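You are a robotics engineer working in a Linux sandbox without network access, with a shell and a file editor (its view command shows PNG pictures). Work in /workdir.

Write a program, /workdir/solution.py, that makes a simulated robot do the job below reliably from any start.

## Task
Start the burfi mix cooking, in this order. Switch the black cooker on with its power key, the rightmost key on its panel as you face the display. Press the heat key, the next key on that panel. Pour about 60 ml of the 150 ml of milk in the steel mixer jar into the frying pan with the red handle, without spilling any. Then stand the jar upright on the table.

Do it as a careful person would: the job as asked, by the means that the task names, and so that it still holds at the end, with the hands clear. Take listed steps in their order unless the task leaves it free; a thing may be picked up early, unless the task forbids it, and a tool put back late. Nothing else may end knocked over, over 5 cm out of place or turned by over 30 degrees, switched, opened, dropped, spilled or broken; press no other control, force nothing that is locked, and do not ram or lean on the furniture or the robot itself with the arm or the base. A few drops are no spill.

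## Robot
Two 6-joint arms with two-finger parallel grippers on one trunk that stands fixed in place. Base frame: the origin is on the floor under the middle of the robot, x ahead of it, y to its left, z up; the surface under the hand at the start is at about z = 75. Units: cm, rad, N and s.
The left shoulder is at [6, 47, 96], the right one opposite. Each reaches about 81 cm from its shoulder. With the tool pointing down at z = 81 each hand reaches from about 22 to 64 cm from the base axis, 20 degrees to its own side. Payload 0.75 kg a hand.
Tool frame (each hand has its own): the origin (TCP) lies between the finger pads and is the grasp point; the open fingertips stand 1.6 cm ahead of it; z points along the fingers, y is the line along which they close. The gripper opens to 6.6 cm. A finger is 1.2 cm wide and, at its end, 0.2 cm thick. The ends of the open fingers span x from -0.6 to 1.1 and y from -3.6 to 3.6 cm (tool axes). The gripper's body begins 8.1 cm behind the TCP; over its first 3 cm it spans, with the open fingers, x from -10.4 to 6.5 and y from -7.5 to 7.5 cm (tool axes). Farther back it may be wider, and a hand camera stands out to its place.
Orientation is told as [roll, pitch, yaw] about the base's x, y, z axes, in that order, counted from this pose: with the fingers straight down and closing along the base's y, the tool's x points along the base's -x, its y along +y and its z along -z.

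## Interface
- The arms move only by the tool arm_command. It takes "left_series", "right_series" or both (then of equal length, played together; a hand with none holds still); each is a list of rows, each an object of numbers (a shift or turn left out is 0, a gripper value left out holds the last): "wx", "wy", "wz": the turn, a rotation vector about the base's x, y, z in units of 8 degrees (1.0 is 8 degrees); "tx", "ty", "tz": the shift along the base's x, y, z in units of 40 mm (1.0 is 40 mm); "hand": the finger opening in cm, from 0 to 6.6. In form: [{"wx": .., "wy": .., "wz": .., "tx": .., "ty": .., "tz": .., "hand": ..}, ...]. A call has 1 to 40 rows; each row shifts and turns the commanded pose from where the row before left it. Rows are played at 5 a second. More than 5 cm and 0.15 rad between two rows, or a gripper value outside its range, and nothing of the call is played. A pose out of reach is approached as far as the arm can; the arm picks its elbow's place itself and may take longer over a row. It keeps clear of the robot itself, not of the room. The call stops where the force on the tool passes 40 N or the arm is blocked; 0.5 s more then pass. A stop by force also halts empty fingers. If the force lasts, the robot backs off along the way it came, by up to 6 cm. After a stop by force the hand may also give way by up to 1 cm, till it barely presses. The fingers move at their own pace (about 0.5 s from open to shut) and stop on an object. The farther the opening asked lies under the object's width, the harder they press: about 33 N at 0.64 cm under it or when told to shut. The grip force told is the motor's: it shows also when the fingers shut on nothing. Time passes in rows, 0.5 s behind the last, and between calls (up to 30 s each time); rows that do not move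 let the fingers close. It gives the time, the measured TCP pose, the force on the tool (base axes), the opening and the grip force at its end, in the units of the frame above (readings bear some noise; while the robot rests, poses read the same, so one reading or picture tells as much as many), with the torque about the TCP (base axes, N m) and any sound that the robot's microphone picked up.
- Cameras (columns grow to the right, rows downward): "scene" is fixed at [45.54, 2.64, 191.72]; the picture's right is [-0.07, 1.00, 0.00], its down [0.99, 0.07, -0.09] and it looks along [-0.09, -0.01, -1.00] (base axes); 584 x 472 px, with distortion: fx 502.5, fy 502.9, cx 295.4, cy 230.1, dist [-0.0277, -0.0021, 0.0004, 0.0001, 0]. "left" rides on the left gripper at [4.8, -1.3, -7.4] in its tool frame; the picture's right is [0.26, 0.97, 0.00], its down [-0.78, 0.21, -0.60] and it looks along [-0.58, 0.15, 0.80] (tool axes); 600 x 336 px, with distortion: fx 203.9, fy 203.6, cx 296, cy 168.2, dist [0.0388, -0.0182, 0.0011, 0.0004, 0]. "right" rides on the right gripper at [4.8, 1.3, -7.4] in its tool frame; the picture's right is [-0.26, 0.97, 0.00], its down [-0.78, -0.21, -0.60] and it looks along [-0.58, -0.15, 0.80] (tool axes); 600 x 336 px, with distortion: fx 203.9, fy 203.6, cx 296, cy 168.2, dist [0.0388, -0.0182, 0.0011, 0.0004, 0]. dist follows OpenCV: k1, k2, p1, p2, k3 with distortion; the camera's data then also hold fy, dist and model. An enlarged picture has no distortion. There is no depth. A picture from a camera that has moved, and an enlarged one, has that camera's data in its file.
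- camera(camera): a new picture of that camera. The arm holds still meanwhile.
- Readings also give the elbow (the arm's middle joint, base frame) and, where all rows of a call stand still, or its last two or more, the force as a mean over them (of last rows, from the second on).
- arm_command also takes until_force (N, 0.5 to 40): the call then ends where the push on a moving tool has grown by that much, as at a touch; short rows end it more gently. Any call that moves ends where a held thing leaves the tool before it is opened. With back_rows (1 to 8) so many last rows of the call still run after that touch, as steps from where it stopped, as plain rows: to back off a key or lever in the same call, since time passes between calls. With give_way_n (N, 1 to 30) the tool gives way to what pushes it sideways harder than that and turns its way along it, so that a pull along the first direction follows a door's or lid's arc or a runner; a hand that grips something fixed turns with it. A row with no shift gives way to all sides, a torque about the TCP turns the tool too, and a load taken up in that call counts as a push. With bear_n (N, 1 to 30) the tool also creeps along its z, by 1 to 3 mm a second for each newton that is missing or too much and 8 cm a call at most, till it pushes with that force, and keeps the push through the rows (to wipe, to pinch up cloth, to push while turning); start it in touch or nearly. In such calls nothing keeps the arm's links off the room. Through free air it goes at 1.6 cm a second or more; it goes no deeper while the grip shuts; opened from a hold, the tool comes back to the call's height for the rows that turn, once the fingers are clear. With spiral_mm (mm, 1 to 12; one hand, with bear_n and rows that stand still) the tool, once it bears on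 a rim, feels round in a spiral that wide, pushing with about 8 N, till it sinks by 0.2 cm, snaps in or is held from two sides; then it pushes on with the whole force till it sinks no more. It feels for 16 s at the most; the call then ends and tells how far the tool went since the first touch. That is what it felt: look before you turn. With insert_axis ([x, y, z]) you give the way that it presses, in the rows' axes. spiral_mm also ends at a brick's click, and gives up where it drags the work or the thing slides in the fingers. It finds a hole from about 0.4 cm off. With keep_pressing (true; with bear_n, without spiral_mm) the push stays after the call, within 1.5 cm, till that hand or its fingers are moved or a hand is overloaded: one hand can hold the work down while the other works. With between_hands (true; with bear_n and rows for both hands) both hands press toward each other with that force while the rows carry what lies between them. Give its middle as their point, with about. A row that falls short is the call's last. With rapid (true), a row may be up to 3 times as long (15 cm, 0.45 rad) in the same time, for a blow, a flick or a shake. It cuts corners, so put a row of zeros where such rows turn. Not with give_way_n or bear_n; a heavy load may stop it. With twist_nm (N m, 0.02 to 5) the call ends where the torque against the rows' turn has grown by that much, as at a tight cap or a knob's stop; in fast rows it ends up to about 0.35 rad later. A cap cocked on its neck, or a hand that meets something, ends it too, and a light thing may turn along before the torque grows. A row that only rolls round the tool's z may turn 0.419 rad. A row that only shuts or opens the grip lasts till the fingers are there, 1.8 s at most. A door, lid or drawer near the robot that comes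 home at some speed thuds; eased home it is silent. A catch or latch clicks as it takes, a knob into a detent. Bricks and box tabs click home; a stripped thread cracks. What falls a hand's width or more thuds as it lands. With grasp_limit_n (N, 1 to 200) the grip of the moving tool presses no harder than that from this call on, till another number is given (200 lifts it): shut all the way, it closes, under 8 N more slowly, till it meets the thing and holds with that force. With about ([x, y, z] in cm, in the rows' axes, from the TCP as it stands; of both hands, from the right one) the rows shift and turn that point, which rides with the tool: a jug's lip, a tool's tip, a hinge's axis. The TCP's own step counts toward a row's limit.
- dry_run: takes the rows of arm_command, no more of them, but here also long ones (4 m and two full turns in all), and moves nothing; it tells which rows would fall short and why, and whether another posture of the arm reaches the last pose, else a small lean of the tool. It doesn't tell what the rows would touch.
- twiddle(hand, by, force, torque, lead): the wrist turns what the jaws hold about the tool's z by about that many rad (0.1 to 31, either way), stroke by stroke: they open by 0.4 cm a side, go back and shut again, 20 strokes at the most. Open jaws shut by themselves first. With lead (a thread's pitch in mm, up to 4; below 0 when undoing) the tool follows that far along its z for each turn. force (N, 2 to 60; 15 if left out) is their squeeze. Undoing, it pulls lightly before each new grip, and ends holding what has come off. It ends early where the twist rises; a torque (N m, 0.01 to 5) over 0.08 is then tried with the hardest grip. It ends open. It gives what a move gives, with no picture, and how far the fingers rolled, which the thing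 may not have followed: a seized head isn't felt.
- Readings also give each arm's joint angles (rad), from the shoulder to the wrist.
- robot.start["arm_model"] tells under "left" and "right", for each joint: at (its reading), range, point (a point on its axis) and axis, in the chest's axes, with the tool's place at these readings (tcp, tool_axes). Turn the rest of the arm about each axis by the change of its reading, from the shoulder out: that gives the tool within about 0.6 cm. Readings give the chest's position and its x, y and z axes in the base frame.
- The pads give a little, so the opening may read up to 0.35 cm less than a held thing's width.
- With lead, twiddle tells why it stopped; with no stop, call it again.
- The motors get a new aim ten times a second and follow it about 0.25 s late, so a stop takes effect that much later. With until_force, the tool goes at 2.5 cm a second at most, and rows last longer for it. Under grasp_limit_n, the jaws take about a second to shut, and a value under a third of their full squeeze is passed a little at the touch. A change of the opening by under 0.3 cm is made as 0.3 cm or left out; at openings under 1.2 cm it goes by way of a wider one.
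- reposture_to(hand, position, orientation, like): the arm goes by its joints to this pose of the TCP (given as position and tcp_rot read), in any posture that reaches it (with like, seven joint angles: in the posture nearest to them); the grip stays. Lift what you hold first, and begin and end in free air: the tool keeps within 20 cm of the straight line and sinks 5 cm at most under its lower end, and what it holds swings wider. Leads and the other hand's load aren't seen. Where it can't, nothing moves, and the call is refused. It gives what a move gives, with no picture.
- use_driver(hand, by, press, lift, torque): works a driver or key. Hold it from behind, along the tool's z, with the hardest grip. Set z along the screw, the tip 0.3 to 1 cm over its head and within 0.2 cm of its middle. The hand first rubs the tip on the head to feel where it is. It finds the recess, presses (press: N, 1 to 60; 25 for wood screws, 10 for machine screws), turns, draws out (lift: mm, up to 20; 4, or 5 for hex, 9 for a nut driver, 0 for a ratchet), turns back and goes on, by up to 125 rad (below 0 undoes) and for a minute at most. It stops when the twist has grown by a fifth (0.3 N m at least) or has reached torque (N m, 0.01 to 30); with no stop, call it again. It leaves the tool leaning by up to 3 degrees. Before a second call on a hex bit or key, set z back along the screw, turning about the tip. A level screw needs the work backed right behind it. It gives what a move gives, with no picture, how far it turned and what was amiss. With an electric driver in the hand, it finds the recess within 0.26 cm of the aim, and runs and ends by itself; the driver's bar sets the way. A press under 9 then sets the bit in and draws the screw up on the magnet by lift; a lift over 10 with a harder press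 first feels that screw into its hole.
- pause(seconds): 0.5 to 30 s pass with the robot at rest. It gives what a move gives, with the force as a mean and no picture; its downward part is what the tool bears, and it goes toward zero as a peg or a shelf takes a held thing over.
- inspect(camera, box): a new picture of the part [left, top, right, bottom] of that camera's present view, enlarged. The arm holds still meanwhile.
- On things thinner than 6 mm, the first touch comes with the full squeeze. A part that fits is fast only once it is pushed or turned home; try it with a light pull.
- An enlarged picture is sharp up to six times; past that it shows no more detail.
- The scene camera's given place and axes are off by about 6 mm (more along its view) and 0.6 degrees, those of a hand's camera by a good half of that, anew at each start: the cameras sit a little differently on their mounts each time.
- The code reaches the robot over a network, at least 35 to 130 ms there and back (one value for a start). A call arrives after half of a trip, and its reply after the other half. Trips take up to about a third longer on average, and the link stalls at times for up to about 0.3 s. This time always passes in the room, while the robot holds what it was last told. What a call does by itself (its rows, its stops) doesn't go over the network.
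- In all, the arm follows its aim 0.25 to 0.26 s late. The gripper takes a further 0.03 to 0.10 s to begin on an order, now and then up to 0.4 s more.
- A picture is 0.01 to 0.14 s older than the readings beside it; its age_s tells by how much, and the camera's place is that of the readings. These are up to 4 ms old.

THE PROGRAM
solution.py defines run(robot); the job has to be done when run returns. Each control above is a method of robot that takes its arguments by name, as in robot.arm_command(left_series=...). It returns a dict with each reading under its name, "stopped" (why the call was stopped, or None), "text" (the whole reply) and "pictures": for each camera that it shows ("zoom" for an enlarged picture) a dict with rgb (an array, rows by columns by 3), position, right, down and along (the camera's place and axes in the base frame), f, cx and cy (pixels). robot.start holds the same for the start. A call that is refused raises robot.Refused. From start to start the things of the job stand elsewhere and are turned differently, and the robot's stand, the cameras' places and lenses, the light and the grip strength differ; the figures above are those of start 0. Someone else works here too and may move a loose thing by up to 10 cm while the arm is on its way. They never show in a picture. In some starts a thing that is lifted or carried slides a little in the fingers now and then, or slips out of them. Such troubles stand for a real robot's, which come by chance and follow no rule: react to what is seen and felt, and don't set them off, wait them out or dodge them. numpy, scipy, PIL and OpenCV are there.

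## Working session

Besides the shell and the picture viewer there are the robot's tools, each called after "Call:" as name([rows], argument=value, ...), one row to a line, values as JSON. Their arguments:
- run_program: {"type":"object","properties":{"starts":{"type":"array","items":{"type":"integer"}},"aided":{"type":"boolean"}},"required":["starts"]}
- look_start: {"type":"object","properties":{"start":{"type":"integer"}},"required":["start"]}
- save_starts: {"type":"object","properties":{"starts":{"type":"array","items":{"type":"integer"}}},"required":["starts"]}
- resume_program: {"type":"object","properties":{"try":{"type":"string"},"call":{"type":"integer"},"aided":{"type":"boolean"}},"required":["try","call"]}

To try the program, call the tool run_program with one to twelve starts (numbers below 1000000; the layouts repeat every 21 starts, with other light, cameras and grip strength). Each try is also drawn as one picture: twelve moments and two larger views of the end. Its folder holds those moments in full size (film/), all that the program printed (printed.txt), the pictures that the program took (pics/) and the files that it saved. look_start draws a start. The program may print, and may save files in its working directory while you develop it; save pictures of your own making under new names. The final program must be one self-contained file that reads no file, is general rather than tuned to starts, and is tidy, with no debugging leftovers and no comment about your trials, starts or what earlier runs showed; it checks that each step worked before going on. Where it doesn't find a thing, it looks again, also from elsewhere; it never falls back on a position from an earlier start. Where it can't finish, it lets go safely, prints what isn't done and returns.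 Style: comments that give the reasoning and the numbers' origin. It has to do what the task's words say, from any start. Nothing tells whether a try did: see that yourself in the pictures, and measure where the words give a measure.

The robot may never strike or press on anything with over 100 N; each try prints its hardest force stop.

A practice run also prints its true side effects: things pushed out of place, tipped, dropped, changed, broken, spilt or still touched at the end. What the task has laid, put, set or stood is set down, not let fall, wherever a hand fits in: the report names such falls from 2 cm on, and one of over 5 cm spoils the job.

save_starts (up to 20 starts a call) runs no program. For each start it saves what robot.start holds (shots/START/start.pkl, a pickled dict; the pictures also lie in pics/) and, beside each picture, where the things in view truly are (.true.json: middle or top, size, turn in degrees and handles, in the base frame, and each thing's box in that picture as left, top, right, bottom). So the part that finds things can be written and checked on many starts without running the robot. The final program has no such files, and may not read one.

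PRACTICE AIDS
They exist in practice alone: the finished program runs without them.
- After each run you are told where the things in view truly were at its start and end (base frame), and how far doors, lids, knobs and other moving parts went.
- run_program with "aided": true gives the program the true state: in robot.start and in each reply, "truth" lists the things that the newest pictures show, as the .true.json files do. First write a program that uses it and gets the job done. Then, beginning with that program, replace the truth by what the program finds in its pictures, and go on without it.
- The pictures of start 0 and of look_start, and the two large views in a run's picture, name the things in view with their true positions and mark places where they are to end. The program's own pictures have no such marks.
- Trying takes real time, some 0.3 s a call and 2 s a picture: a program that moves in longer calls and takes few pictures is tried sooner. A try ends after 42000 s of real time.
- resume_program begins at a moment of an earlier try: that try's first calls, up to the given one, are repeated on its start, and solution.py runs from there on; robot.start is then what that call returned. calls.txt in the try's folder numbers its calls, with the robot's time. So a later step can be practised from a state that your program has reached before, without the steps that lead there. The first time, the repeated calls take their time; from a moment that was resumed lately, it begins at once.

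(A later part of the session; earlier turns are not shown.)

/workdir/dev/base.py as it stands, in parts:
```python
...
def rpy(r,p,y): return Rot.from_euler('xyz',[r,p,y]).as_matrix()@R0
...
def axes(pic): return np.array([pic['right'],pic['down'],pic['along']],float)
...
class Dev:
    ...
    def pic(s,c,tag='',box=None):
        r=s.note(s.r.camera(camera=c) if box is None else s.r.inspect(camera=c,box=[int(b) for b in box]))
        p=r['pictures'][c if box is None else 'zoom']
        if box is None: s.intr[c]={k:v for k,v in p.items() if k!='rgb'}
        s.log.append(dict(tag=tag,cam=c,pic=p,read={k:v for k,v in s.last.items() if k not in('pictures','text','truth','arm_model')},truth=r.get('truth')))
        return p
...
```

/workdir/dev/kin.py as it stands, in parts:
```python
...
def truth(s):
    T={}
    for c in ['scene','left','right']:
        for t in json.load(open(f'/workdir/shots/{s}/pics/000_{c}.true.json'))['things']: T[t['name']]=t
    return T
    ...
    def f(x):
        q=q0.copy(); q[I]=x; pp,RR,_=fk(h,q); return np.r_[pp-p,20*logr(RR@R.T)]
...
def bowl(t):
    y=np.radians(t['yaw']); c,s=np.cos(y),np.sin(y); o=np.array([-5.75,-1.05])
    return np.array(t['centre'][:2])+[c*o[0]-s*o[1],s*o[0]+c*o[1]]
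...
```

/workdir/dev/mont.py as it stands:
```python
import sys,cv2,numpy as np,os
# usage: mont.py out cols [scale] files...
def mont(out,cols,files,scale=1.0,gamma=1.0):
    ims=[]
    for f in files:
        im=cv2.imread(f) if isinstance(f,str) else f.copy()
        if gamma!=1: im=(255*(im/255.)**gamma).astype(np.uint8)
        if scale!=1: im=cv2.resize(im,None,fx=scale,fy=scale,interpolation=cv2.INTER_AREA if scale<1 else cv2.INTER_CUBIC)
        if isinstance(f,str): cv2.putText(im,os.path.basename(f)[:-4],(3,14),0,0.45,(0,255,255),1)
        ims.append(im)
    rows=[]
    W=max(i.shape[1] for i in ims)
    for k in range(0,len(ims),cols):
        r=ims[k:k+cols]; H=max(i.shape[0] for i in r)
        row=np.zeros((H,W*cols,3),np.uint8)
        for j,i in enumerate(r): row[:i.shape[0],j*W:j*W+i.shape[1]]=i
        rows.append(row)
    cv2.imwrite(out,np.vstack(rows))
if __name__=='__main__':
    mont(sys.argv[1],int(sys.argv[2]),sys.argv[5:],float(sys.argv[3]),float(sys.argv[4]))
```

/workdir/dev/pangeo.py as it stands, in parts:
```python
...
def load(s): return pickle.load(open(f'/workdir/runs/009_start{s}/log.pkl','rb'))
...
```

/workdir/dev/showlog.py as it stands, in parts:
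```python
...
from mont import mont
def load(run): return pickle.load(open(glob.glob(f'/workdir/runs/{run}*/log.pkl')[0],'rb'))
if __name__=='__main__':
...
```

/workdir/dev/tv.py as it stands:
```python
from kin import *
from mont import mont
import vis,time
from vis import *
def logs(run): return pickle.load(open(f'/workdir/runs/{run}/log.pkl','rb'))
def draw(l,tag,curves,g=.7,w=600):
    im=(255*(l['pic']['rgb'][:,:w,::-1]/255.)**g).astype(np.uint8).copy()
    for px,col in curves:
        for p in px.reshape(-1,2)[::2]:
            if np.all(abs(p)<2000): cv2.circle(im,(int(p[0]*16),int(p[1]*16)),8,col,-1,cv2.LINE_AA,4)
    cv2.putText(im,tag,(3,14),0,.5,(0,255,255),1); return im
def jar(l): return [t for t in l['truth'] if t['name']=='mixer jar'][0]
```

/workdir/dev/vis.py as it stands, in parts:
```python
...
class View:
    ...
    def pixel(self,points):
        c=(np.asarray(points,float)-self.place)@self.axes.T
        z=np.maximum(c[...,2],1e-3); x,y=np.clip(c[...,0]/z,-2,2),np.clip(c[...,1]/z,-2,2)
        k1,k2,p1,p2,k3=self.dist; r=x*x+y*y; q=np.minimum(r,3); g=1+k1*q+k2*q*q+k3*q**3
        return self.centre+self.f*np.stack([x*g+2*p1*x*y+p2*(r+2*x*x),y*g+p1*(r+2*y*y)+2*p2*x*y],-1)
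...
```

View /workdir/view/a.png

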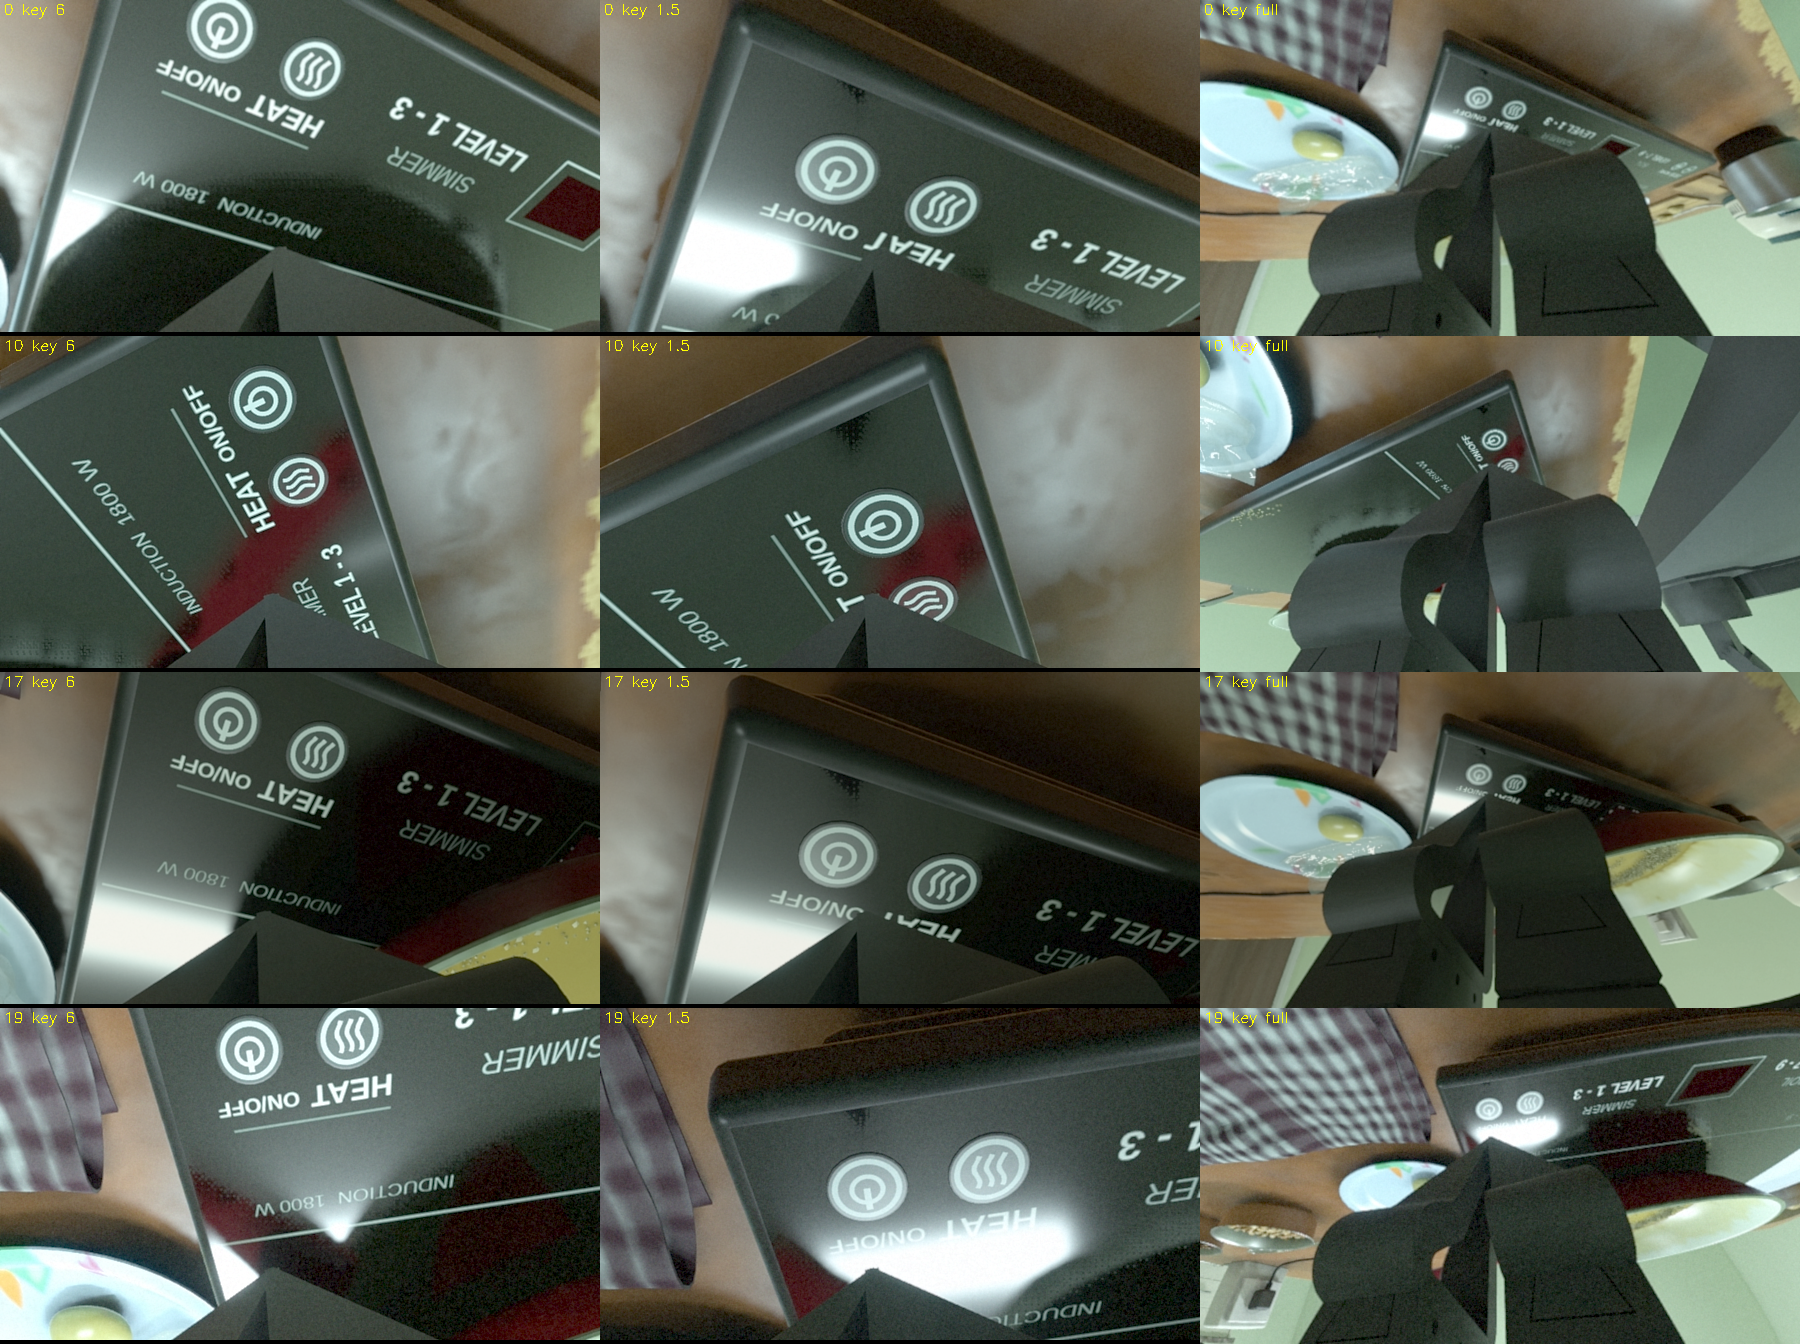

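```bash
cd /workdir/dev; cat > /tmp/s1.py <<'E'
import sys; sys.path.insert(0,'/workdir/dev')
from tv import *
ims=[]
for s in (0,2,9,10,13,14,17,19):
    L=logs(f'009_start{s}')
    l=[l for l in L if l['tag']=='park' and l['cam']=='right'][0]
    im=draw(l,f'{s}',[],g=.55)[60:230,150:450]
    im=cv2.resize(im,None,fx=2,fy=2,interpolation=cv2.INTER_CUBIC)
    v=View(l['pic']); p=np.array(l['read']['right_position']); R=rpy(*l['read']['right_tcp_rot'])
    for sg in(-1,1):
        for P in ([.6,3.3*sg,1.6],[-.6,3.3*sg,1.6],[1.6,3.3*sg,-1.4],[-1.6,3.3*sg,-1.4]):
            q=(v.pixel(p+R@P)-[150,60]+.5)*2-.5; cv2.circle(im,(int(q[0]),int(q[1])),2,(0,0,255),-1)
    ims.append(im)
mont('/workdir/view/a.png',3,ims)
E
python /tmp/s1.py
```

```text
(no output)
```

View /workdir/view/a.png

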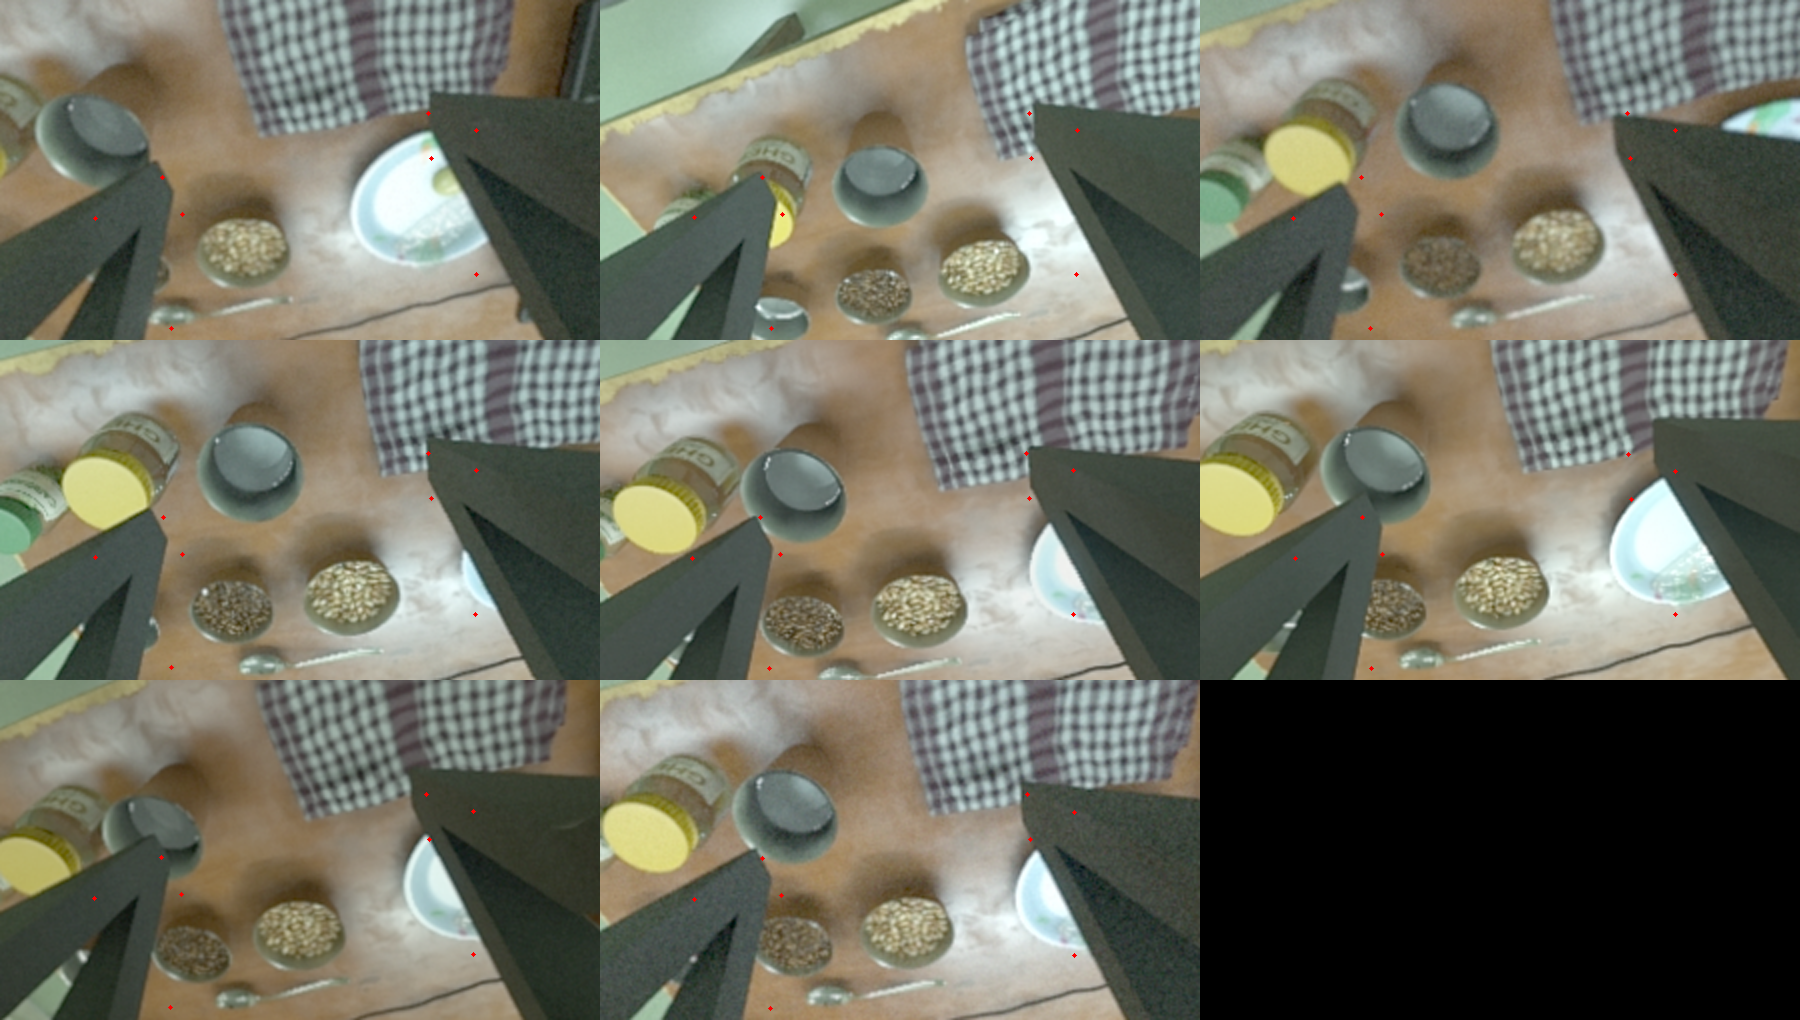

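```bash
mkdir -p /workdir/dev/p; cd /workdir/dev; cat > p/a_head.py <<'E'
"""Switch the cooker on, press its heat key, pour 60 ml of milk into the pan, stand the jar up.

The right hand presses the keys with its shut fingertips. The left hand pinches the jar by its
wall, since the jar is wider than the gripper opens. The joints' readings are off by up to a
centimetre and some degrees, so the overhead camera only says roughly where things are: every
fine move is measured in the hand's own camera, and the milk is gauged there from its shoreline.

Units: cm, rad, N, ml. Lengths of things were measured in camera pictures.
"""
import cv2
import numpy as np
from scipy.spatial.transform import Rotation

UP = np.array([0.0, 0.0, 1.0])
TOOL_DOWN = np.diag([-1.0, 1.0, -1.0])      # the tool's axes at roll = pitch = yaw = 0
TABLE_Z = 75.0

# The cooker, in its own axes: x away from whoever faces the display, y to their left.
COOKER_HALF = np.array([18.8, 15.0])
GLASS_Z = TABLE_Z + 6.2
KEY_PAIR = np.array([-16.7, -11.35, 0.0])   # midway between the power key and the heat key
POWER, HEAT = -1.15, 1.15                   # their places along y from there
KEY_RING = (0.58, 0.75)                     # inner and outer radius of the ring printed on a key
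DISPLAY = np.array([0.4, 11.35, 0.0])       # from KEY_PAIR

# The pan as it stands on the cooker.
PAN_R, PAN_Z = 12.75, GLASS_Z + 5.5         # rim
MIX_R, MIX_Z = 9.5, GLASS_Z + 1.5           # what lies in it
HANDLE_END, HANDLE_Z = 24.0, GLASS_Z + 8.3

# The jar. Its own axes start in the middle of its mouth, z up.
RIM_R, BEAD = 4.935, 0.115                  # the rolled rim: middle line and half thickness
JAR_H, FOOT_R = 10.1, 4.4
WALL_R, TAPER, DEPTH = 4.93, 0.103, 7.0     # the inside: radius at the mouth, loss per cm, depth

POUR_ML = 60.0


class Trouble(Exception):
    """A step can't be finished."""


def turn(vector):
    return Rotation.from_rotvec(vector).as_matrix()


def turn_of(matrix):
    return Rotation.from_matrix(matrix).as_rotvec()


def length(vector):
    return np.linalg.norm(vector, axis=-1)


def unit(vector):
    return vector / length(vector)[..., None]


def level(angle):
    """The level unit vector(s) of that bearing."""
    return np.stack([np.cos(angle), np.sin(angle), np.zeros_like(angle)], -1)


def bearing(vector):
    return np.arctan2(vector[1], vector[0])


RING = level(np.linspace(0, 2 * np.pi, 160, endpoint=False))


E
cat > p/b_pictures.py <<'E'
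# ---------------------------------------------------------------------------------- pictures

class View:
    """A picture with its camera. shift corrects the camera's given place."""

    def __init__(self, picture, shift=0.0):
        self.rgb = picture["rgb"].astype(np.float32)
        self.size = np.array(self.rgb.shape[1::-1])
        self.place = np.array(picture["position"], float) + shift
        self.axes = np.array([picture["right"], picture["down"], picture["along"]], float)
        self.f = np.array([picture["f"], picture.get("fy", picture["f"])])
        self.middle = np.array([picture["cx"], picture["cy"]])
        self.dist = picture.get("dist", [0.0] * 5)

    def pixel(self, points):
        c = (np.asarray(points, float) - self.place) @ self.axes.T
        z = np.maximum(c[..., 2], 1e-3)
        x, y = np.clip(c[..., 0] / z, -2, 2), np.clip(c[..., 1] / z, -2, 2)
        k1, k2, p1, p2, k3 = self.dist
        r = x * x + y * y
        q = np.minimum(r, 3)                # the lens polynomial only holds within the picture
        g = 1 + k1 * q + k2 * q ** 2 + k3 * q ** 3
        return self.middle + self.f * np.stack([x * g + 2 * p1 * x * y + p2 * (r + 2 * x * x),
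                                                y * g + p1 * (r + 2 * y * y) + 2 * p2 * x * y], -1)

    def holds(self, pixels):
        return np.all((pixels >= 2) & (pixels <= self.size - 3), axis=-1)

    def colours(self, points):
        return sample(self.rgb, self.pixel(points))


def sample(image, pixels):
    pixels = pixels.astype(np.float32)
    return cv2.remap(image, pixels[..., 0], pixels[..., 1], cv2.INTER_LINEAR,
                     borderMode=cv2.BORDER_REPLICATE)


def grid(middle, half, scale):
    """The points of a level square around middle, scale to the cm: rows along y, columns along x."""
    steps = np.arange(-round(half * scale), round(half * scale) + 1) / scale
    x, y = np.meshgrid(steps, steps)
    return middle + np.dstack([x, y, np.zeros_like(x)])


def tones(rgb):
    """Brightness and two colour differences. The root makes the grain alike in light and dark."""
    r, g, b = np.moveaxis(np.sqrt(rgb + 10), -1, 0)
    return np.dstack([(r + g + b) / 3, 2.1 * (r - g), 1.25 * (r + g - 2 * b)])


def disc_mean(image, inner, outer):
    """The mean over the ring between two radii (pixels) around each pixel."""
    r = length(grid(np.zeros(3), outer, 1))
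    kernel = ((r >= inner) & (r <= outer)).astype(np.float32)
    return cv2.filter2D(image.astype(np.float32), -1, kernel / kernel.sum())


def roundness(rgb, radius, width):
    """For each pixel, how far the edges at that radius run around it: 1 for a whole circle."""
    image = cv2.GaussianBlur(tones(rgb), (0, 0), 0.8)
    gy, gx = np.gradient(image, axis=(0, 1))
    strength = (gx * gx + gy * gy).sum(-1) + 0.02       # the floor keeps grain from counting
    x, y, _ = np.moveaxis(grid(np.zeros(3), radius + 2 * width, 1), -1, 0)
    weight = np.exp(-0.5 * ((np.hypot(x, y) - radius) / width) ** 2)
    twice = 2 * np.arctan2(y, x)
    return sum(cv2.filter2D(edge.sum(-1) / strength, -1, weight * wave / weight.sum())
               for edge, wave in ((gx * gx - gy * gy, np.cos(twice)), (2 * gx * gy, np.sin(twice))))


def peaks(score, count):
    """Indices of the highest local maxima, best first."""
    score = score.astype(np.float32)
    rows, cols = np.nonzero(score == cv2.dilate(score, np.ones((9, 9))))
    return [(rows[i], cols[i]) for i in np.argsort(-score[rows, cols])[:count]]


def fit_outline(view, outline, guess, spread, blurs):
    """The parameters that lay a model's outline on the picture's edges, and how well it lies.

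    outline(x) gives pixels (curve, point, 2) and which of them can be seen; spread is the doubt
    in guess. Steel mirrors false edges, so several candidates are followed from coarse to fine.
    The score is the edge strength under the outline over that beside it.
    """
    rng = np.random.default_rng(0)
    guess, spread = np.array(guess, float), np.array(spread, float)
    dims = len(guess)

    def improve(x, image, blur, wide):
        pixels, seen = outline(x)
        inside = seen & view.holds(pixels)
        if inside.sum() < 20:
            return [(0.0, x)]
        across = unit(np.gradient(pixels, axis=-2) + 1e-9)[..., ::-1] * [1, -1]
        # How far each parameter moves each point across the outline.
        slopes = np.stack([((outline(x + d)[0] - pixels) * across).sum(-1) / d.sum()
                           for d in np.diag(spread / 100)], -1)
        firmness = slopes[inside].T @ slopes[inside] / inside.sum() + np.diag((blur / spread) ** 2)
        one_pixel = np.linalg.cholesky(np.linalg.inv(firmness) / dims).T
        # The edge strength is tabled once across every point; candidates then only look it up.
        step = blur / 2
        reach = 9 * blur + wide * 2.5 * np.percentile(length(slopes[inside] * spread), 90)
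        offsets = np.arange(-int(reach / step), int(reach / step) + 1) * step
        table = []
        for curve, normal in zip(pixels, across):
            at = curve[:, None] + normal[:, None] * offsets[:, None]
            edge = 2 * np.gradient(sample(image, at), axis=1)
            edge = length(cv2.GaussianBlur(edge, (1, 7), 0, sigmaY=1.2))
            edge /= cv2.GaussianBlur(edge, (25, 1), 5) + 0.06
            table.append(np.where(view.holds(at), edge, 0.6))
        table, slopes = np.array(table, np.float32)[seen], slopes[seen] / step
        rows = np.arange(len(slopes), dtype=np.float32)

        def score(changes):
            cols = (changes @ slopes.T + len(offsets) // 2).astype(np.float32)
            edge = cv2.remap(table, cols, np.broadcast_to(rows, cols.shape), cv2.INTER_LINEAR)
            return edge.mean(1) - 0.004 * (((x + changes - guess) / spread) ** 2).sum(1)

        best = (rng.normal(size=(3000, dims)) * spread if wide
                else rng.normal(size=(500, dims)) @ one_pixel * 2.5 * blur)
        best[0] = 0
        best = best[np.argsort(-score(best))[:40 if wide else 8]]
        for size in blur * np.geomspace(1.5, 0.12, 10):
            tries = best[:, None] + size * rng.normal(size=(len(best), 16, dims)) @ one_pixel
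            tries[:, 0] = best
            scores = score(tries.reshape(-1, dims)).reshape(len(best), -1)
            best = tries[np.arange(len(best)), scores.argmax(1)]
        distinct = []
        for i in np.argsort(-scores.max(1)):
            if all(np.mean((slopes @ (x + best[i] - y)) ** 2) > 4 for _, y in distinct):
                distinct.append((scores[i].max(), x + best[i]))
        return distinct[:5 if wide else 1]

    found = [(0.0, guess)]
    for stage, blur in enumerate(blurs):
        image = cv2.GaussianBlur(tones(view.rgb), (0, 0), 0.7 * blur)
        found = [f for _, x in found for f in improve(x, image, blur, stage == 0)]
        found = sorted(found, key=lambda f: -f[0])[:max(1, 2 * (len(blurs) - stage) - 3)]
    return found[0][1], float(found[0][0])


E
cat > p/c_things.py <<'E'
# ------------------------------------------------------------------------------------ things

WORKTOP = np.array([45.0, 0.0, 0.0]), 62.0      # middle and half side of what the arms reach


def find_pan(view):
    """The middle of the pan's rim and the bearing of its handle, or None.

    It is the large circle with a yellow mix in it and a red bar standing off it.
    """
    points = grid(WORKTOP[0] + PAN_Z * UP, WORKTOP[1], 3)
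    rgb = view.colours(points)
    yellow = (rgb[..., 1] - rgb[..., 2]) / (rgb[..., 1] + 20)
    score = roundness(rgb, 3 * PAN_R, 1.2) + disc_mean(yellow, 0, 3 * (MIX_R - 2))
    for index in peaks(score, 3):
        middle = points[index]
        rays = RING[:, None] * np.linspace(PAN_R + 2, HANDLE_END - 3, 12)[:, None]
        r, g, b = np.moveaxis(view.colours(middle + (HANDLE_Z - 1 - PAN_Z) * UP + rays), -1, 0)
        # The handle's image in the glass is red too, but dark.
        red = (np.maximum(r - 1.7 * np.maximum(g, b), 0) / np.median(rgb[..., 0])).mean(1)
        if score[index] > 0.6 and red.max() > 0.1:
            return middle, bearing(np.maximum(red - red.max() / 2, 0) @ RING)
    return None


def find_cooker(view, pan):
    """The middle of the cooker's glass and its yaw, up to half a turn: the dark oblong under the pan."""
    points = grid(np.r_[pan[:2], GLASS_Z], 42, 2)
    light = view.colours(points).max(-1)
    dark = np.clip(1.5 - 2.5 * light / np.median(light), -0.5, 0.5)
    pan_seen_at = view.place + (pan - view.place) * (GLASS_Z - view.place[2]) / (PAN_Z - view.place[2])
    dark[length(points - pan_seen_at) < PAN_R + 1] = 0
    under_pan = length(points - pan_seen_at) < COOKER_HALF[1]
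    best = -np.inf, None, None
    for yaw in np.radians(np.arange(-90, 90, 2)):
        beyond = (abs(grid(np.zeros(3), 27, 2) @ turn(yaw * UP))[..., :2] - COOKER_HALF).max(-1)
        border = (-np.sign(beyond) * (abs(beyond) < 2)).astype(np.float32)
        score = np.where(under_pan, cv2.filter2D(dark, -1, border / abs(border).sum()), -1)
        if score.max() > best[0]:
            best = score.max(), points[np.unravel_index(score.argmax(), score.shape)], yaw
    return best[1:] if best[0] > 0.12 else None


def find_keys(view, guess, yaw, doubt):
    """The point midway between the power and heat keys, the cooker's yaw, and the fit's score.

    The two rings are sought on the glass within doubt of guess. Their spacing gives the range.
    """
    scale = 16
    points = grid(guess, doubt + 2.5, scale)
    rings = roundness(view.colours(points), scale * np.mean(KEY_RING), 1.5)
    rings = cv2.dilate(rings, np.ones((3, 3)))          # leeway for the range and the yaw
    side = np.round(level(yaw + np.pi / 2)[[1, 0]] * HEAT * scale).astype(int)
    pair = np.roll(rings, side, (0, 1)) + np.roll(rings, -side, (0, 1))
    pair[length(points - guess) > doubt] = -1
    start = points[peaks(cv2.GaussianBlur(pair, (0, 0), 1), 1)[0]]
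    ray = unit(start - view.place)

    def middle(x):
        return start + [x[0], x[1], 0] + x[2] * ray

    def outline(x):
        pixels = view.pixel([middle(x) + key * level(x[3] + np.pi / 2) + radius * RING[::4]
                             for key in (POWER, HEAT) for radius in KEY_RING])
        return pixels, np.ones(pixels.shape[:2], bool)

    x, score = fit_outline(view, outline, [0, 0, 0, yaw], [0.06, 0.06, 0.6, 0.04], (2, 1.3, 1))
    return middle(x), x[3], score, pair.max() / 2


def find_jars(view):
    """Where the jar's mouth may be, likeliest first: grey circles of its size with white in them."""
    points = grid(WORKTOP[0] + (TABLE_Z + JAR_H) * UP, WORKTOP[1], 4)
    rgb = view.colours(points)
    light = np.median(rgb[..., 0])
    tinted = (rgb.max(-1) - rgb.min(-1)) / (rgb.max(-1) + 20)
    white = cv2.dilate(disc_mean(rgb.min(-1) / light, 0, 4 * 1.5), np.ones((15, 15)))
    score = (roundness(rgb, 4 * RIM_R, 1.0) - disc_mean(tinted, 0, 4 * 4.3)
             + 0.5 * np.minimum(white - 1, 0))
    return [(points[index], score[index]) for index in peaks(score, 3)]


def fit_fingers(view, place, axes, width):
    """How far the open fingers are seen from where the readings put them, in tool axes."""
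    edges = []
    for side in (-1, 1):
        # A finger's end, its lower edge and its back, as they stand against the table.
        near, far = np.array([[0.6, side * width / 2, 1.6], [-0.6, side * width / 2, 1.6]])
        back = near + [0, side * 0.15, 0]
        edges += [np.linspace(near, far, 16), np.linspace(far, far + FLANK, 16),
                  np.linspace(back, back + BACK * [1, side, 1], 16)]

    def outline(x):
        pixels = view.pixel(place + (np.array(edges) + x) @ axes.T)
        return pixels, np.ones(pixels.shape[:2], bool)

    return fit_outline(view, outline, np.zeros(3), [0.25] * 3, (5, 2.5, 1.5, 1))


FLANK = np.array([-0.66, 0, -2.0]); BACK = np.array([0.66, 0.8, -2.0])

E
cat > tp.py <<'E'
import glob,types,pickle,sys,time,os
import numpy as np,cv2
from kin import truth,start,bowl,rpy,ik,fk
from mont import mont
np.set_printoptions(precision=2, suppress=True, linewidth=170)
src=''.join(open(f).read() for f in sorted(glob.glob('/workdir/dev/p/*.py')))
S=types.ModuleType('S'); exec(compile(src,'sol','exec'),S.__dict__); open('/tmp/sol','w').write(src)
def logs(run): return pickle.load(open(glob.glob(f'/workdir/runs/{run}*/log.pkl')[0],'rb'))
def draw(pic,tag,curves=(),g=.7,k=1):
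    im=(255*(pic['rgb'][:,:,::-1]/255.)**g).astype(np.uint8).copy()
    if k!=1: im=cv2.resize(im,None,fx=k,fy=k,interpolation=cv2.INTER_CUBIC if k>1 else cv2.INTER_AREA)
    for px,col in curves:
        for p in ((px.reshape(-1,2)+.5)*k-.5):
            if np.all(abs(p)<2000): cv2.circle(im,(int(p[0]*16),int(p[1]*16)),8,col,-1,cv2.LINE_AA,4)
    cv2.putText(im,tag,(3,14),0,.5,(0,255,255),1); return im
def thing(l,n): return [t for t in l['truth'] if t['name']==n][0]
E
cat > u1.py <<'E'
from tp import *
pics=[(s,[l for l in logs(f'009_start{s}') if l['tag']=='park' and l['cam']=='scene'][0]['pic']) for s in (0,2,9,10,13,14,17,19)]+[(s,start(s)['pictures']['scene']) for s in range(40)]
for s,p in pics:
    T=truth(s); v=S.View(p); t0=time.time(); out=[s]
    pan=S.find_pan(v); b=bowl(T['frying pan']); hd=np.array(T['frying pan']['handles'][0][:2])
    if pan is None: out+=['NO PAN']
    else:
        out+=['pan',pan[0][:2]-b,round(np.degrees((pan[1]-np.arctan2(*(hd-b)[::-1])+np.pi)%(2*np.pi)-np.pi))]
        c=S.find_cooker(v,pan[0])
        out+=['NO COOKER'] if c is None else ['cook',c[0][:2]-T['induction cooker']['centre'][:2],round(np.degrees(c[1]))]
    J=S.find_jars(v)
    if 'mixer jar' in T: out+=['jar',J[0][0][:2]-T['mixer jar']['centre'][:2],np.array([j[1] for j in J])]
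    print(*out,round(time.time()-t0,2))
E
python u1.py
```

```text
0 pan [0.52 2.1 ] -2 cook [0.47 0.83] 0 jar [1.1 0.2] [0.69 0.61 0.34] 0.43
2 pan [1.55 0.59] 0 cook [0.3  1.33] 0 jar [-0.15  0.45] [0.6  0.58 0.57] 0.39
9 pan [-0.24  0.87] -2 cook [-3.37  2.  ] 0 jar [-0.25  2.15] [0.72 0.64 0.29] 0.39
10 pan [ 0.24 -0.71] -1 cook [0.97 0.33] 0 jar [ 0.65 -0.3 ] [0.68 0.33 0.29] 0.38
13 pan [ 0.89 -1.13] -1 cook [2.97 1.  ] -14 jar [ 0.85 -0.1 ] [0.77 0.57 0.38] 0.37
14 pan [-0.27  0.95] -2 cook [-1.2  0.5] 0 jar [ 2.9  19.55] [0.66 0.64 0.59] 0.37
17 pan [1.26 0.13] -1 cook [0.13 0.67] 0 jar [0.3 0.4] [0.77 0.32 0.27] 0.37
19 pan [ 0.85 -3.13] -3 cook [ 0.63 -2.  ] 0 jar [ 1.35 -1.9 ] [0.7  0.69 0.42] 0.37
0 pan [0.85 2.1 ] -1 cook [0.3  0.83] 0 jar [1.1 0.2] [0.7  0.65 0.33] 0.38
1 pan [ 2.28 -2.51] -1 cook [ 0.8  -2.17] 0 jar [ 24.7 -71.7] [0.46 0.35 0.31] 0.37
2 pan [1.55 0.59] 0 cook [0.3  1.33] 0 jar [-0.15  0.45] [0.62 0.57 0.56] 0.37
3 pan [1.24 1.53] -1 cook [0.63 1.17] 0 jar [ 0.45 -0.05] [0.74 0.34 0.29] 0.38
4 pan [ 1.63 -0.34] -1 cook [0.47 0.17] 0 jar [ 0.6 -0.2] [0.73 0.21 0.2 ] 0.36
5 pan [ 1.79 -0.4 ] -1 cook [ 0.47 -0.33] 0 jar [ 5.1  18.95] [0.7  0.41 0.38] 0.37
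6 pan [1.08 0.93] -2 cook [0.13 0.  ] 0 jar [ 2.35 21.3 ] [0.74 0.64 0.57] 0.38
7 pan [ 1.31 -0.07] -2 cook [-0.53  0.67] 0 jar [0.2 1.1] [0.73 0.63 0.3 ] 0.39
8 pan [1.32 0.16] -1 cook [0.8 1.5] 0 jar [0.65 0.8 ] [0.73 0.43 0.33] 0.38
9 pan [-4.57  3.54] 7 cook [-3.2   2.17] 0 jar [-0.25  2.15] [0.76 0.71 0.33] 0.4
10 pan [ 0.24 -0.71] -1 cook [0.97 0.33] 0 jar [ 0.65 -0.3 ] [0.66 0.31 0.3 ] 0.39
11 pan [ 0.58 -0.19] -1 cook [-0.37  1.  ] 0 jar [ 3.6 21.5] [0.76 0.61 0.55] 0.39
12 pan [0.85 1.21] -1 cook [-0.53  1.67] -4 jar [0.75 0.65] [0.72 0.59 0.35] 0.39
13 pan [ 1.22 -1.13] -2 cook [2.8 1. ] -14 jar [ 0.85 -0.1 ] [0.72 0.64 0.37] 0.39
14 pan [-0.27  0.95] -2 cook [-1.2  0.5] 0 jar [ 2.9  19.55] [0.58 0.4  0.38] 0.4
15 pan [0.62 0.42] -2 cook [-0.53 -0.5 ] 0 jar [ 0.  -0.3] [0.7  0.32 0.21] 0.4
16 pan [ 0.68 -1.45] -1 cook [-0.37 -0.67] 0 jar [ 4.45 16.75] [0.65 0.4  0.37] 0.41
17 pan [1.26 0.13] -1 cook [0.13 0.67] 0 jar [0.3 0.4] [0.77 0.31 0.24] 0.41
18 pan [-0.09  0.87] -1 cook [-1.03 -0.17] 0 jar [ 2.65 19.6 ] [0.64 0.43 0.41] 0.4
19 pan [ 0.52 -3.13] -2 cook [ 0.8 -2. ] 0 jar [ 1.35 -1.9 ] [0.71 0.69 0.41] 0.39
20 pan [0.88 1.55] -1 cook [-0.53  1.  ] 0 jar [0.05 1.15] [0.51 0.44 0.25] 0.39
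21 pan [-1.15  2.1 ] -2 cook [-1.2   0.83] 0 jar [ 0.85 17.2 ] [0.68 0.61 0.61] 0.39
22 pan [ 0.61 -0.28] -2 cook [-0.37  0.67] -2 jar [-0.55  0.3 ] [0.59 0.47 0.33] 0.38
23 pan [ 0.55 -0.75] -1 cook [-0.7  0. ] 0 jar [ 0.35 -0.8 ] [0.77 0.71 0.19] 0.39
24 pan [-0.09  0.96] -1 cook [-0.7  0. ] 0 jar [-2.3 15.2] [0.75 0.71 0.58] 0.38
25 pan [0.63 0.66] -1 cook [-0.53  0.67] 0 jar [-0.4  1.3] [0.57 0.5  0.49] 0.38
26 pan [ 1.79 -0.4 ] 0 cook [ 0.47 -0.33] 0 jar [ 4.35 18.45] [0.65 0.35 0.34] 0.37
27 pan [1.41 1.6 ] -2 cook [0.47 0.67] 0 jar [ 2.1 21.3] [0.72 0.52 0.42] 0.38
28 pan [1.31 0.26] -2 cook [0.47 1.5 ] 0 jar [ 0.45 17.6 ] [0.58 0.38 0.36] 0.41
29 pan [0.32 0.16] -1 cook [-0.2  1.5] 0 jar [-0.85  1.05] [0.72 0.71 0.43] 0.41
30 pan [ 2.09 -0.79] -2 cook [ 0.97 -0.17] 0 jar [ 1.75 -0.6 ] [0.68 0.59 0.43] 0.4
31 pan [-0.43 -1.04] -1 cook [0.3 0. ] 0 jar [1.9 9.7] [0.58 0.35 0.31] 0.39
32 pan [ 1.25 -1.52] -1 cook [-0.2  -0.33] 0 jar [ 3.1 19.5] [0.7  0.52 0.47] 0.37
33 pan [1.18 1.88] -1 cook [0.3  1.33] 0 jar [0.  0.9] [0.58 0.46 0.34] 0.37
34 pan [-0.11 -0.8 ] -1 cook [-0.53  0.33] 0 jar [ 3.1 20.4] [0.75 0.63 0.62] 0.38
35 pan [-0.27  2.28] -1 cook [-1.2   1.83] 0 jar [ 1.9  24.55] [0.66 0.58 0.34] 0.37
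36 pan [2.29 1.09] 0 cook [1.13 0.67] 0 jar [ 3.25 15.45] [0.64 0.52 0.3 ] 0.37
37 pan [ 1.35 -0.79] -2 cook [-0.2 -0.5] 0 jar [ 1.2  -1.25] [0.32 0.3  0.27] 0.38
38 pan [ 0.26 -0.87] 0 cook [-1.37 -0.33] 0 jar [-3.7 17.9] [0.69 0.61 0.44] 0.38
39 pan [ 0.24 -0.8 ] 0 cook [-0.7  -1.33] 0 jar [ 2.4 22.1] [0.71 0.4  0.39] 0.38
```

```bash
cd /workdir/dev; cat > u2.py <<'E'
from tp import *
pics=[(s,[l for l in logs(f'009_start{s}') if l['tag']=='park' and l['cam']=='scene'][0]['pic']) for s in (0,2,9,10,13,14,17,19)]+[(s,start(s)['pictures']['scene']) for s in range(40)]
ims=[]
for s,p in pics[::1]:
    T=truth(s); v=S.View(p); J=S.find_jars(v); row=[]
    for c in [np.array(T['mixer jar']['centre'])+[0,0,5] if 'mixer jar' in T else J[0][0]]+[j[0] for j in J if 'mixer jar' not in T or np.linalg.norm(j[0][:2]-T['mixer jar']['centre'][:2])>4][:2]:
        row.append(v.colours(S.grid(c,8,6))[...,::-1].astype(np.uint8))
    im=np.hstack(row).copy(); cv2.putText(im,str(s),(3,14),0,.5,(0,255,255),1); ims.append(im)
mont('/workdir/view/a.png',6,ims)
E
python u2.py
```

```text
(no output)
```

View /workdir/view/a.png

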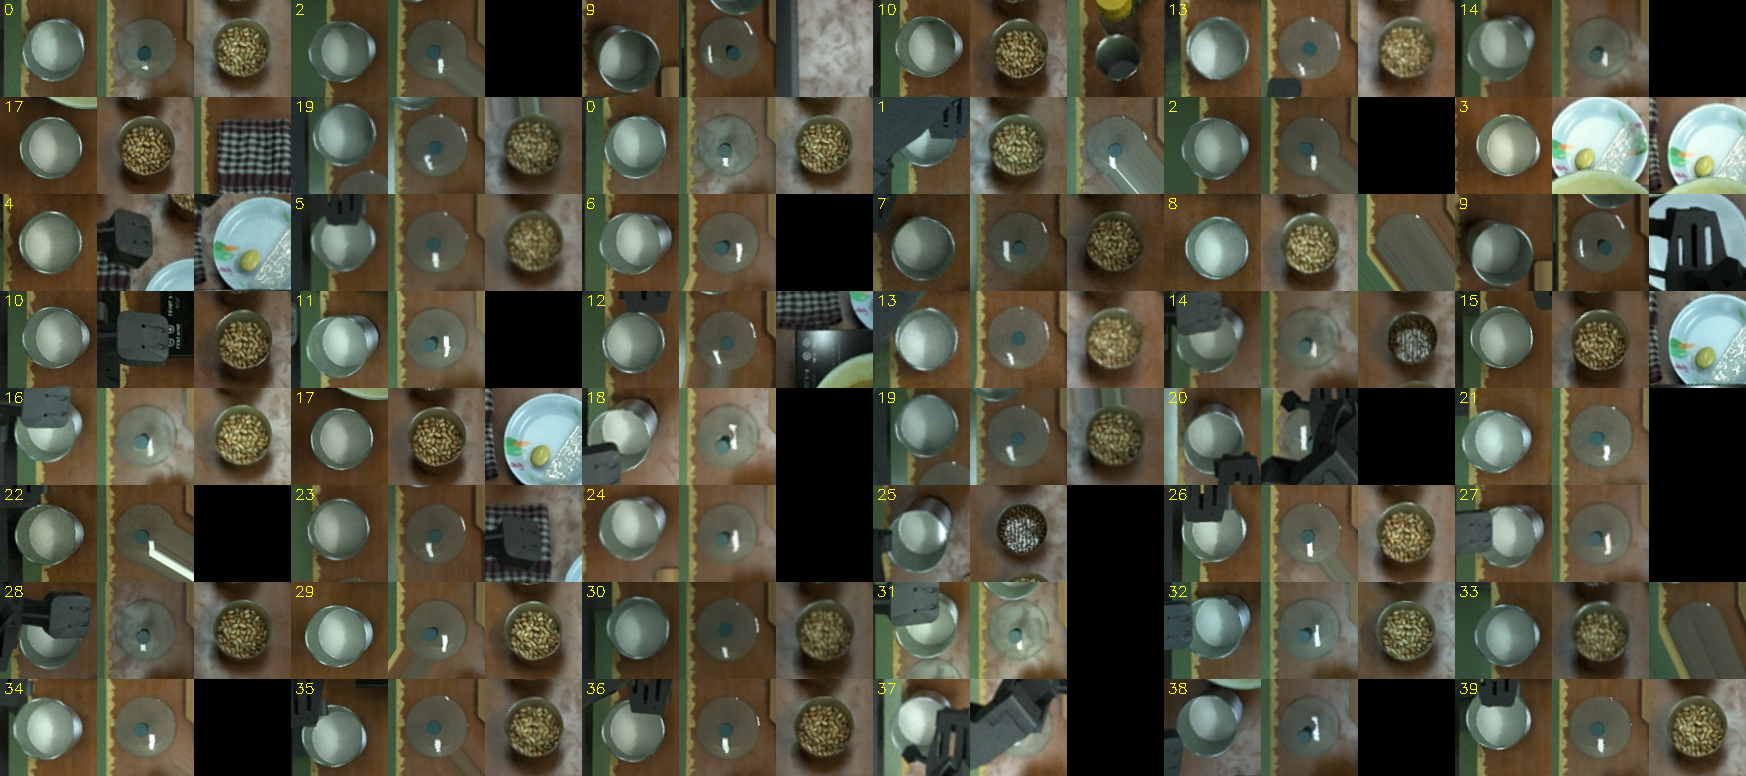

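```bash
cd /workdir/dev; python - <<'E'
import re
s=open('p/c_things.py').read()
old=s[s.index("    light = np.median(rgb[..., 0])\n    tinted"):s.index("    return [(points[index], score[index])")]
new='''    darkest = cv2.GaussianBlur(rgb.min(-1), (0, 0), 1) + 10
    # Milk is an even light patch, 3 cm wide at least, somewhere in the circle; a glass lid isn't.
    milk = cv2.dilate(cv2.erode(darkest, np.ones((11, 11))), np.ones((13, 13)))
    around = disc_mean(darkest, 4 * (RIM_R + 1), 4 * (RIM_R + 2.5))
    score = roundness(rgb, 4 * RIM_R, 1.0) + 0.5 * np.log(np.minimum(milk / around, 2))
'''
s=s.replace(old,new); open('p/c_things.py','w').write(s)
E
python u1.py | cut -d'j' -f2- | awk '{print}' | cut -c1-45 | paste - - - ; cat > u3.py <<'E'
from tp import *
ims=[]
for s in (9,13,12,14,2,10):
    p=start(s)['pictures']['scene'] if s==12 else [l for l in logs(f'009_start{s}') if l['tag']=='park' and l['cam']=='scene'][0]['pic']
    v=S.View(p); pan=S.find_pan(v)[0]; c=S.find_cooker(v,pan); P=S.grid(np.r_[pan[:2],81.2],42,5); im=v.colours(P)[...,::-1].astype(np.uint8).copy()
    Q=c[0]+np.array([[1,1,0],[1,-1,0],[-1,-1,0],[-1,1,0]])*[18.8,15,0]@S.turn(c[1]*S.UP).T
    cv2.polylines(im,[((Q-P[0,0])[:,:2]*5).astype(np.int32)],True,(0,0,255)); ims.append(im)
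mont('/workdir/view/a.png',3,ims)
E
python u3.py
```

```text
ar [1.1 0.2] [1.17 0.71 0.62] 0.39	ar [-0.15  0.45] [1.08 1.04 0.79] 0.35	ar [-0.25  2.15] [1.19 0.89 0.73] 0.35
ar [ 0.65 -0.3 ] [1.14 0.76 0.71] 0.36	ar [ 0.85 -0.1 ] [1.23 0.8  0.79] 0.36	ar [ 0.9 -1.2] [1.09 1.06 0.81] 0.36
ar [0.3 0.4] [1.22 0.68 0.65] 0.35	ar [ 1.35 -1.9 ] [1.19 0.78 0.72] 0.35	ar [1.1 0.2] [1.18 0.72 0.71] 0.36
ar [ 24.7 -71.7] [0.77 0.53 0.53] 0.35	ar [-0.4   0.45] [1.09 1.03 0.79] 0.33	ar [ 0.45 -0.05] [1.22 0.76 0.69] 0.33
ar [ 0.6 -0.2] [1.2  0.58 0.57] 0.33	ar [ 0.1  -0.05] [0.88 0.86 0.69] 0.32	ar [-0.4  0.3] [1.1  1.02 0.91] 0.33
ar [0.2 1.1] [1.19 0.8  0.76] 0.33	ar [0.65 0.8 ] [1.22 0.73 0.73] 0.33	ar [-0.25  2.15] [1.21 0.92 0.89] 0.33
ar [ 0.65 -0.3 ] [1.12 0.87 0.73] 0.33	ar [-0.65  1.25] [1.11 1.04 0.9 ] 0.33	ar [0.75 0.65] [1.17 0.78 0.75] 0.33
ar [ 0.85 -0.1 ] [1.17 0.86 0.79] 0.34	ar [-1.1   0.55] [0.78 0.76 0.7 ] 0.33	ar [ 0.  -0.3] [1.15 0.75 0.64] 0.33
ar [-0.55 -0.75] [0.84 0.73 0.72] 0.33	ar [0.3 0.4] [1.22 0.69 0.66] 0.33	ar [-2.1  0.6] [0.87 0.86 0.81] 0.34
ar [ 1.35 -1.9 ] [1.2  0.79 0.71] 0.34	ar [0.05 1.15] [0.97 0.92 0.69] 0.34	ar [-1.9   0.95] [1.1  1.09 0.8 ] 0.33
ar [-0.55  0.3 ] [1.09 0.95 0.64] 0.32	ar [ 0.35 -0.8 ] [1.21 0.9  0.72] 0.33	ar [-0.55 -0.55] [1.16 1.03 0.92] 0.35
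ar [-0.65  1.05] [1.   0.97 0.71] 0.34	ar [ 0.1  -0.05] [0.8  0.74 0.69] 0.34	ar [ 2.6  -0.45] [0.97 0.87 0.86] 0.34
ar [ 7.2 33.6] [0.77 0.77 0.68] 0.35	ar [-0.85  1.05] [1.2  0.84 0.76] 0.36	ar [ 1.75 -0.6 ] [1.16 0.89 0.74] 0.36
ar [10.4 23.2] [0.75 0.67 0.65] 0.37	ar [ 1.85 -2.  ] [1.03 0.9  0.77] 0.37	ar [0.  0.9] [1.08 0.79 0.66] 0.38
ar [-0.9  0.4] [1.09 1.08 0.91] 0.37	ar [0.15 1.55] [1.04 0.85 0.66] 0.37	ar [0.25 0.7 ] [0.98 0.83 0.79] 0.37
ar [ 1.2  -1.25] [0.76 0.74 0.71] 0.37	ar [-0.95 -0.35] [1.1  0.86 0.83] 0.37	ar [-1.35 -1.4 ] [0.86 0.84 0.65] 0.37
```

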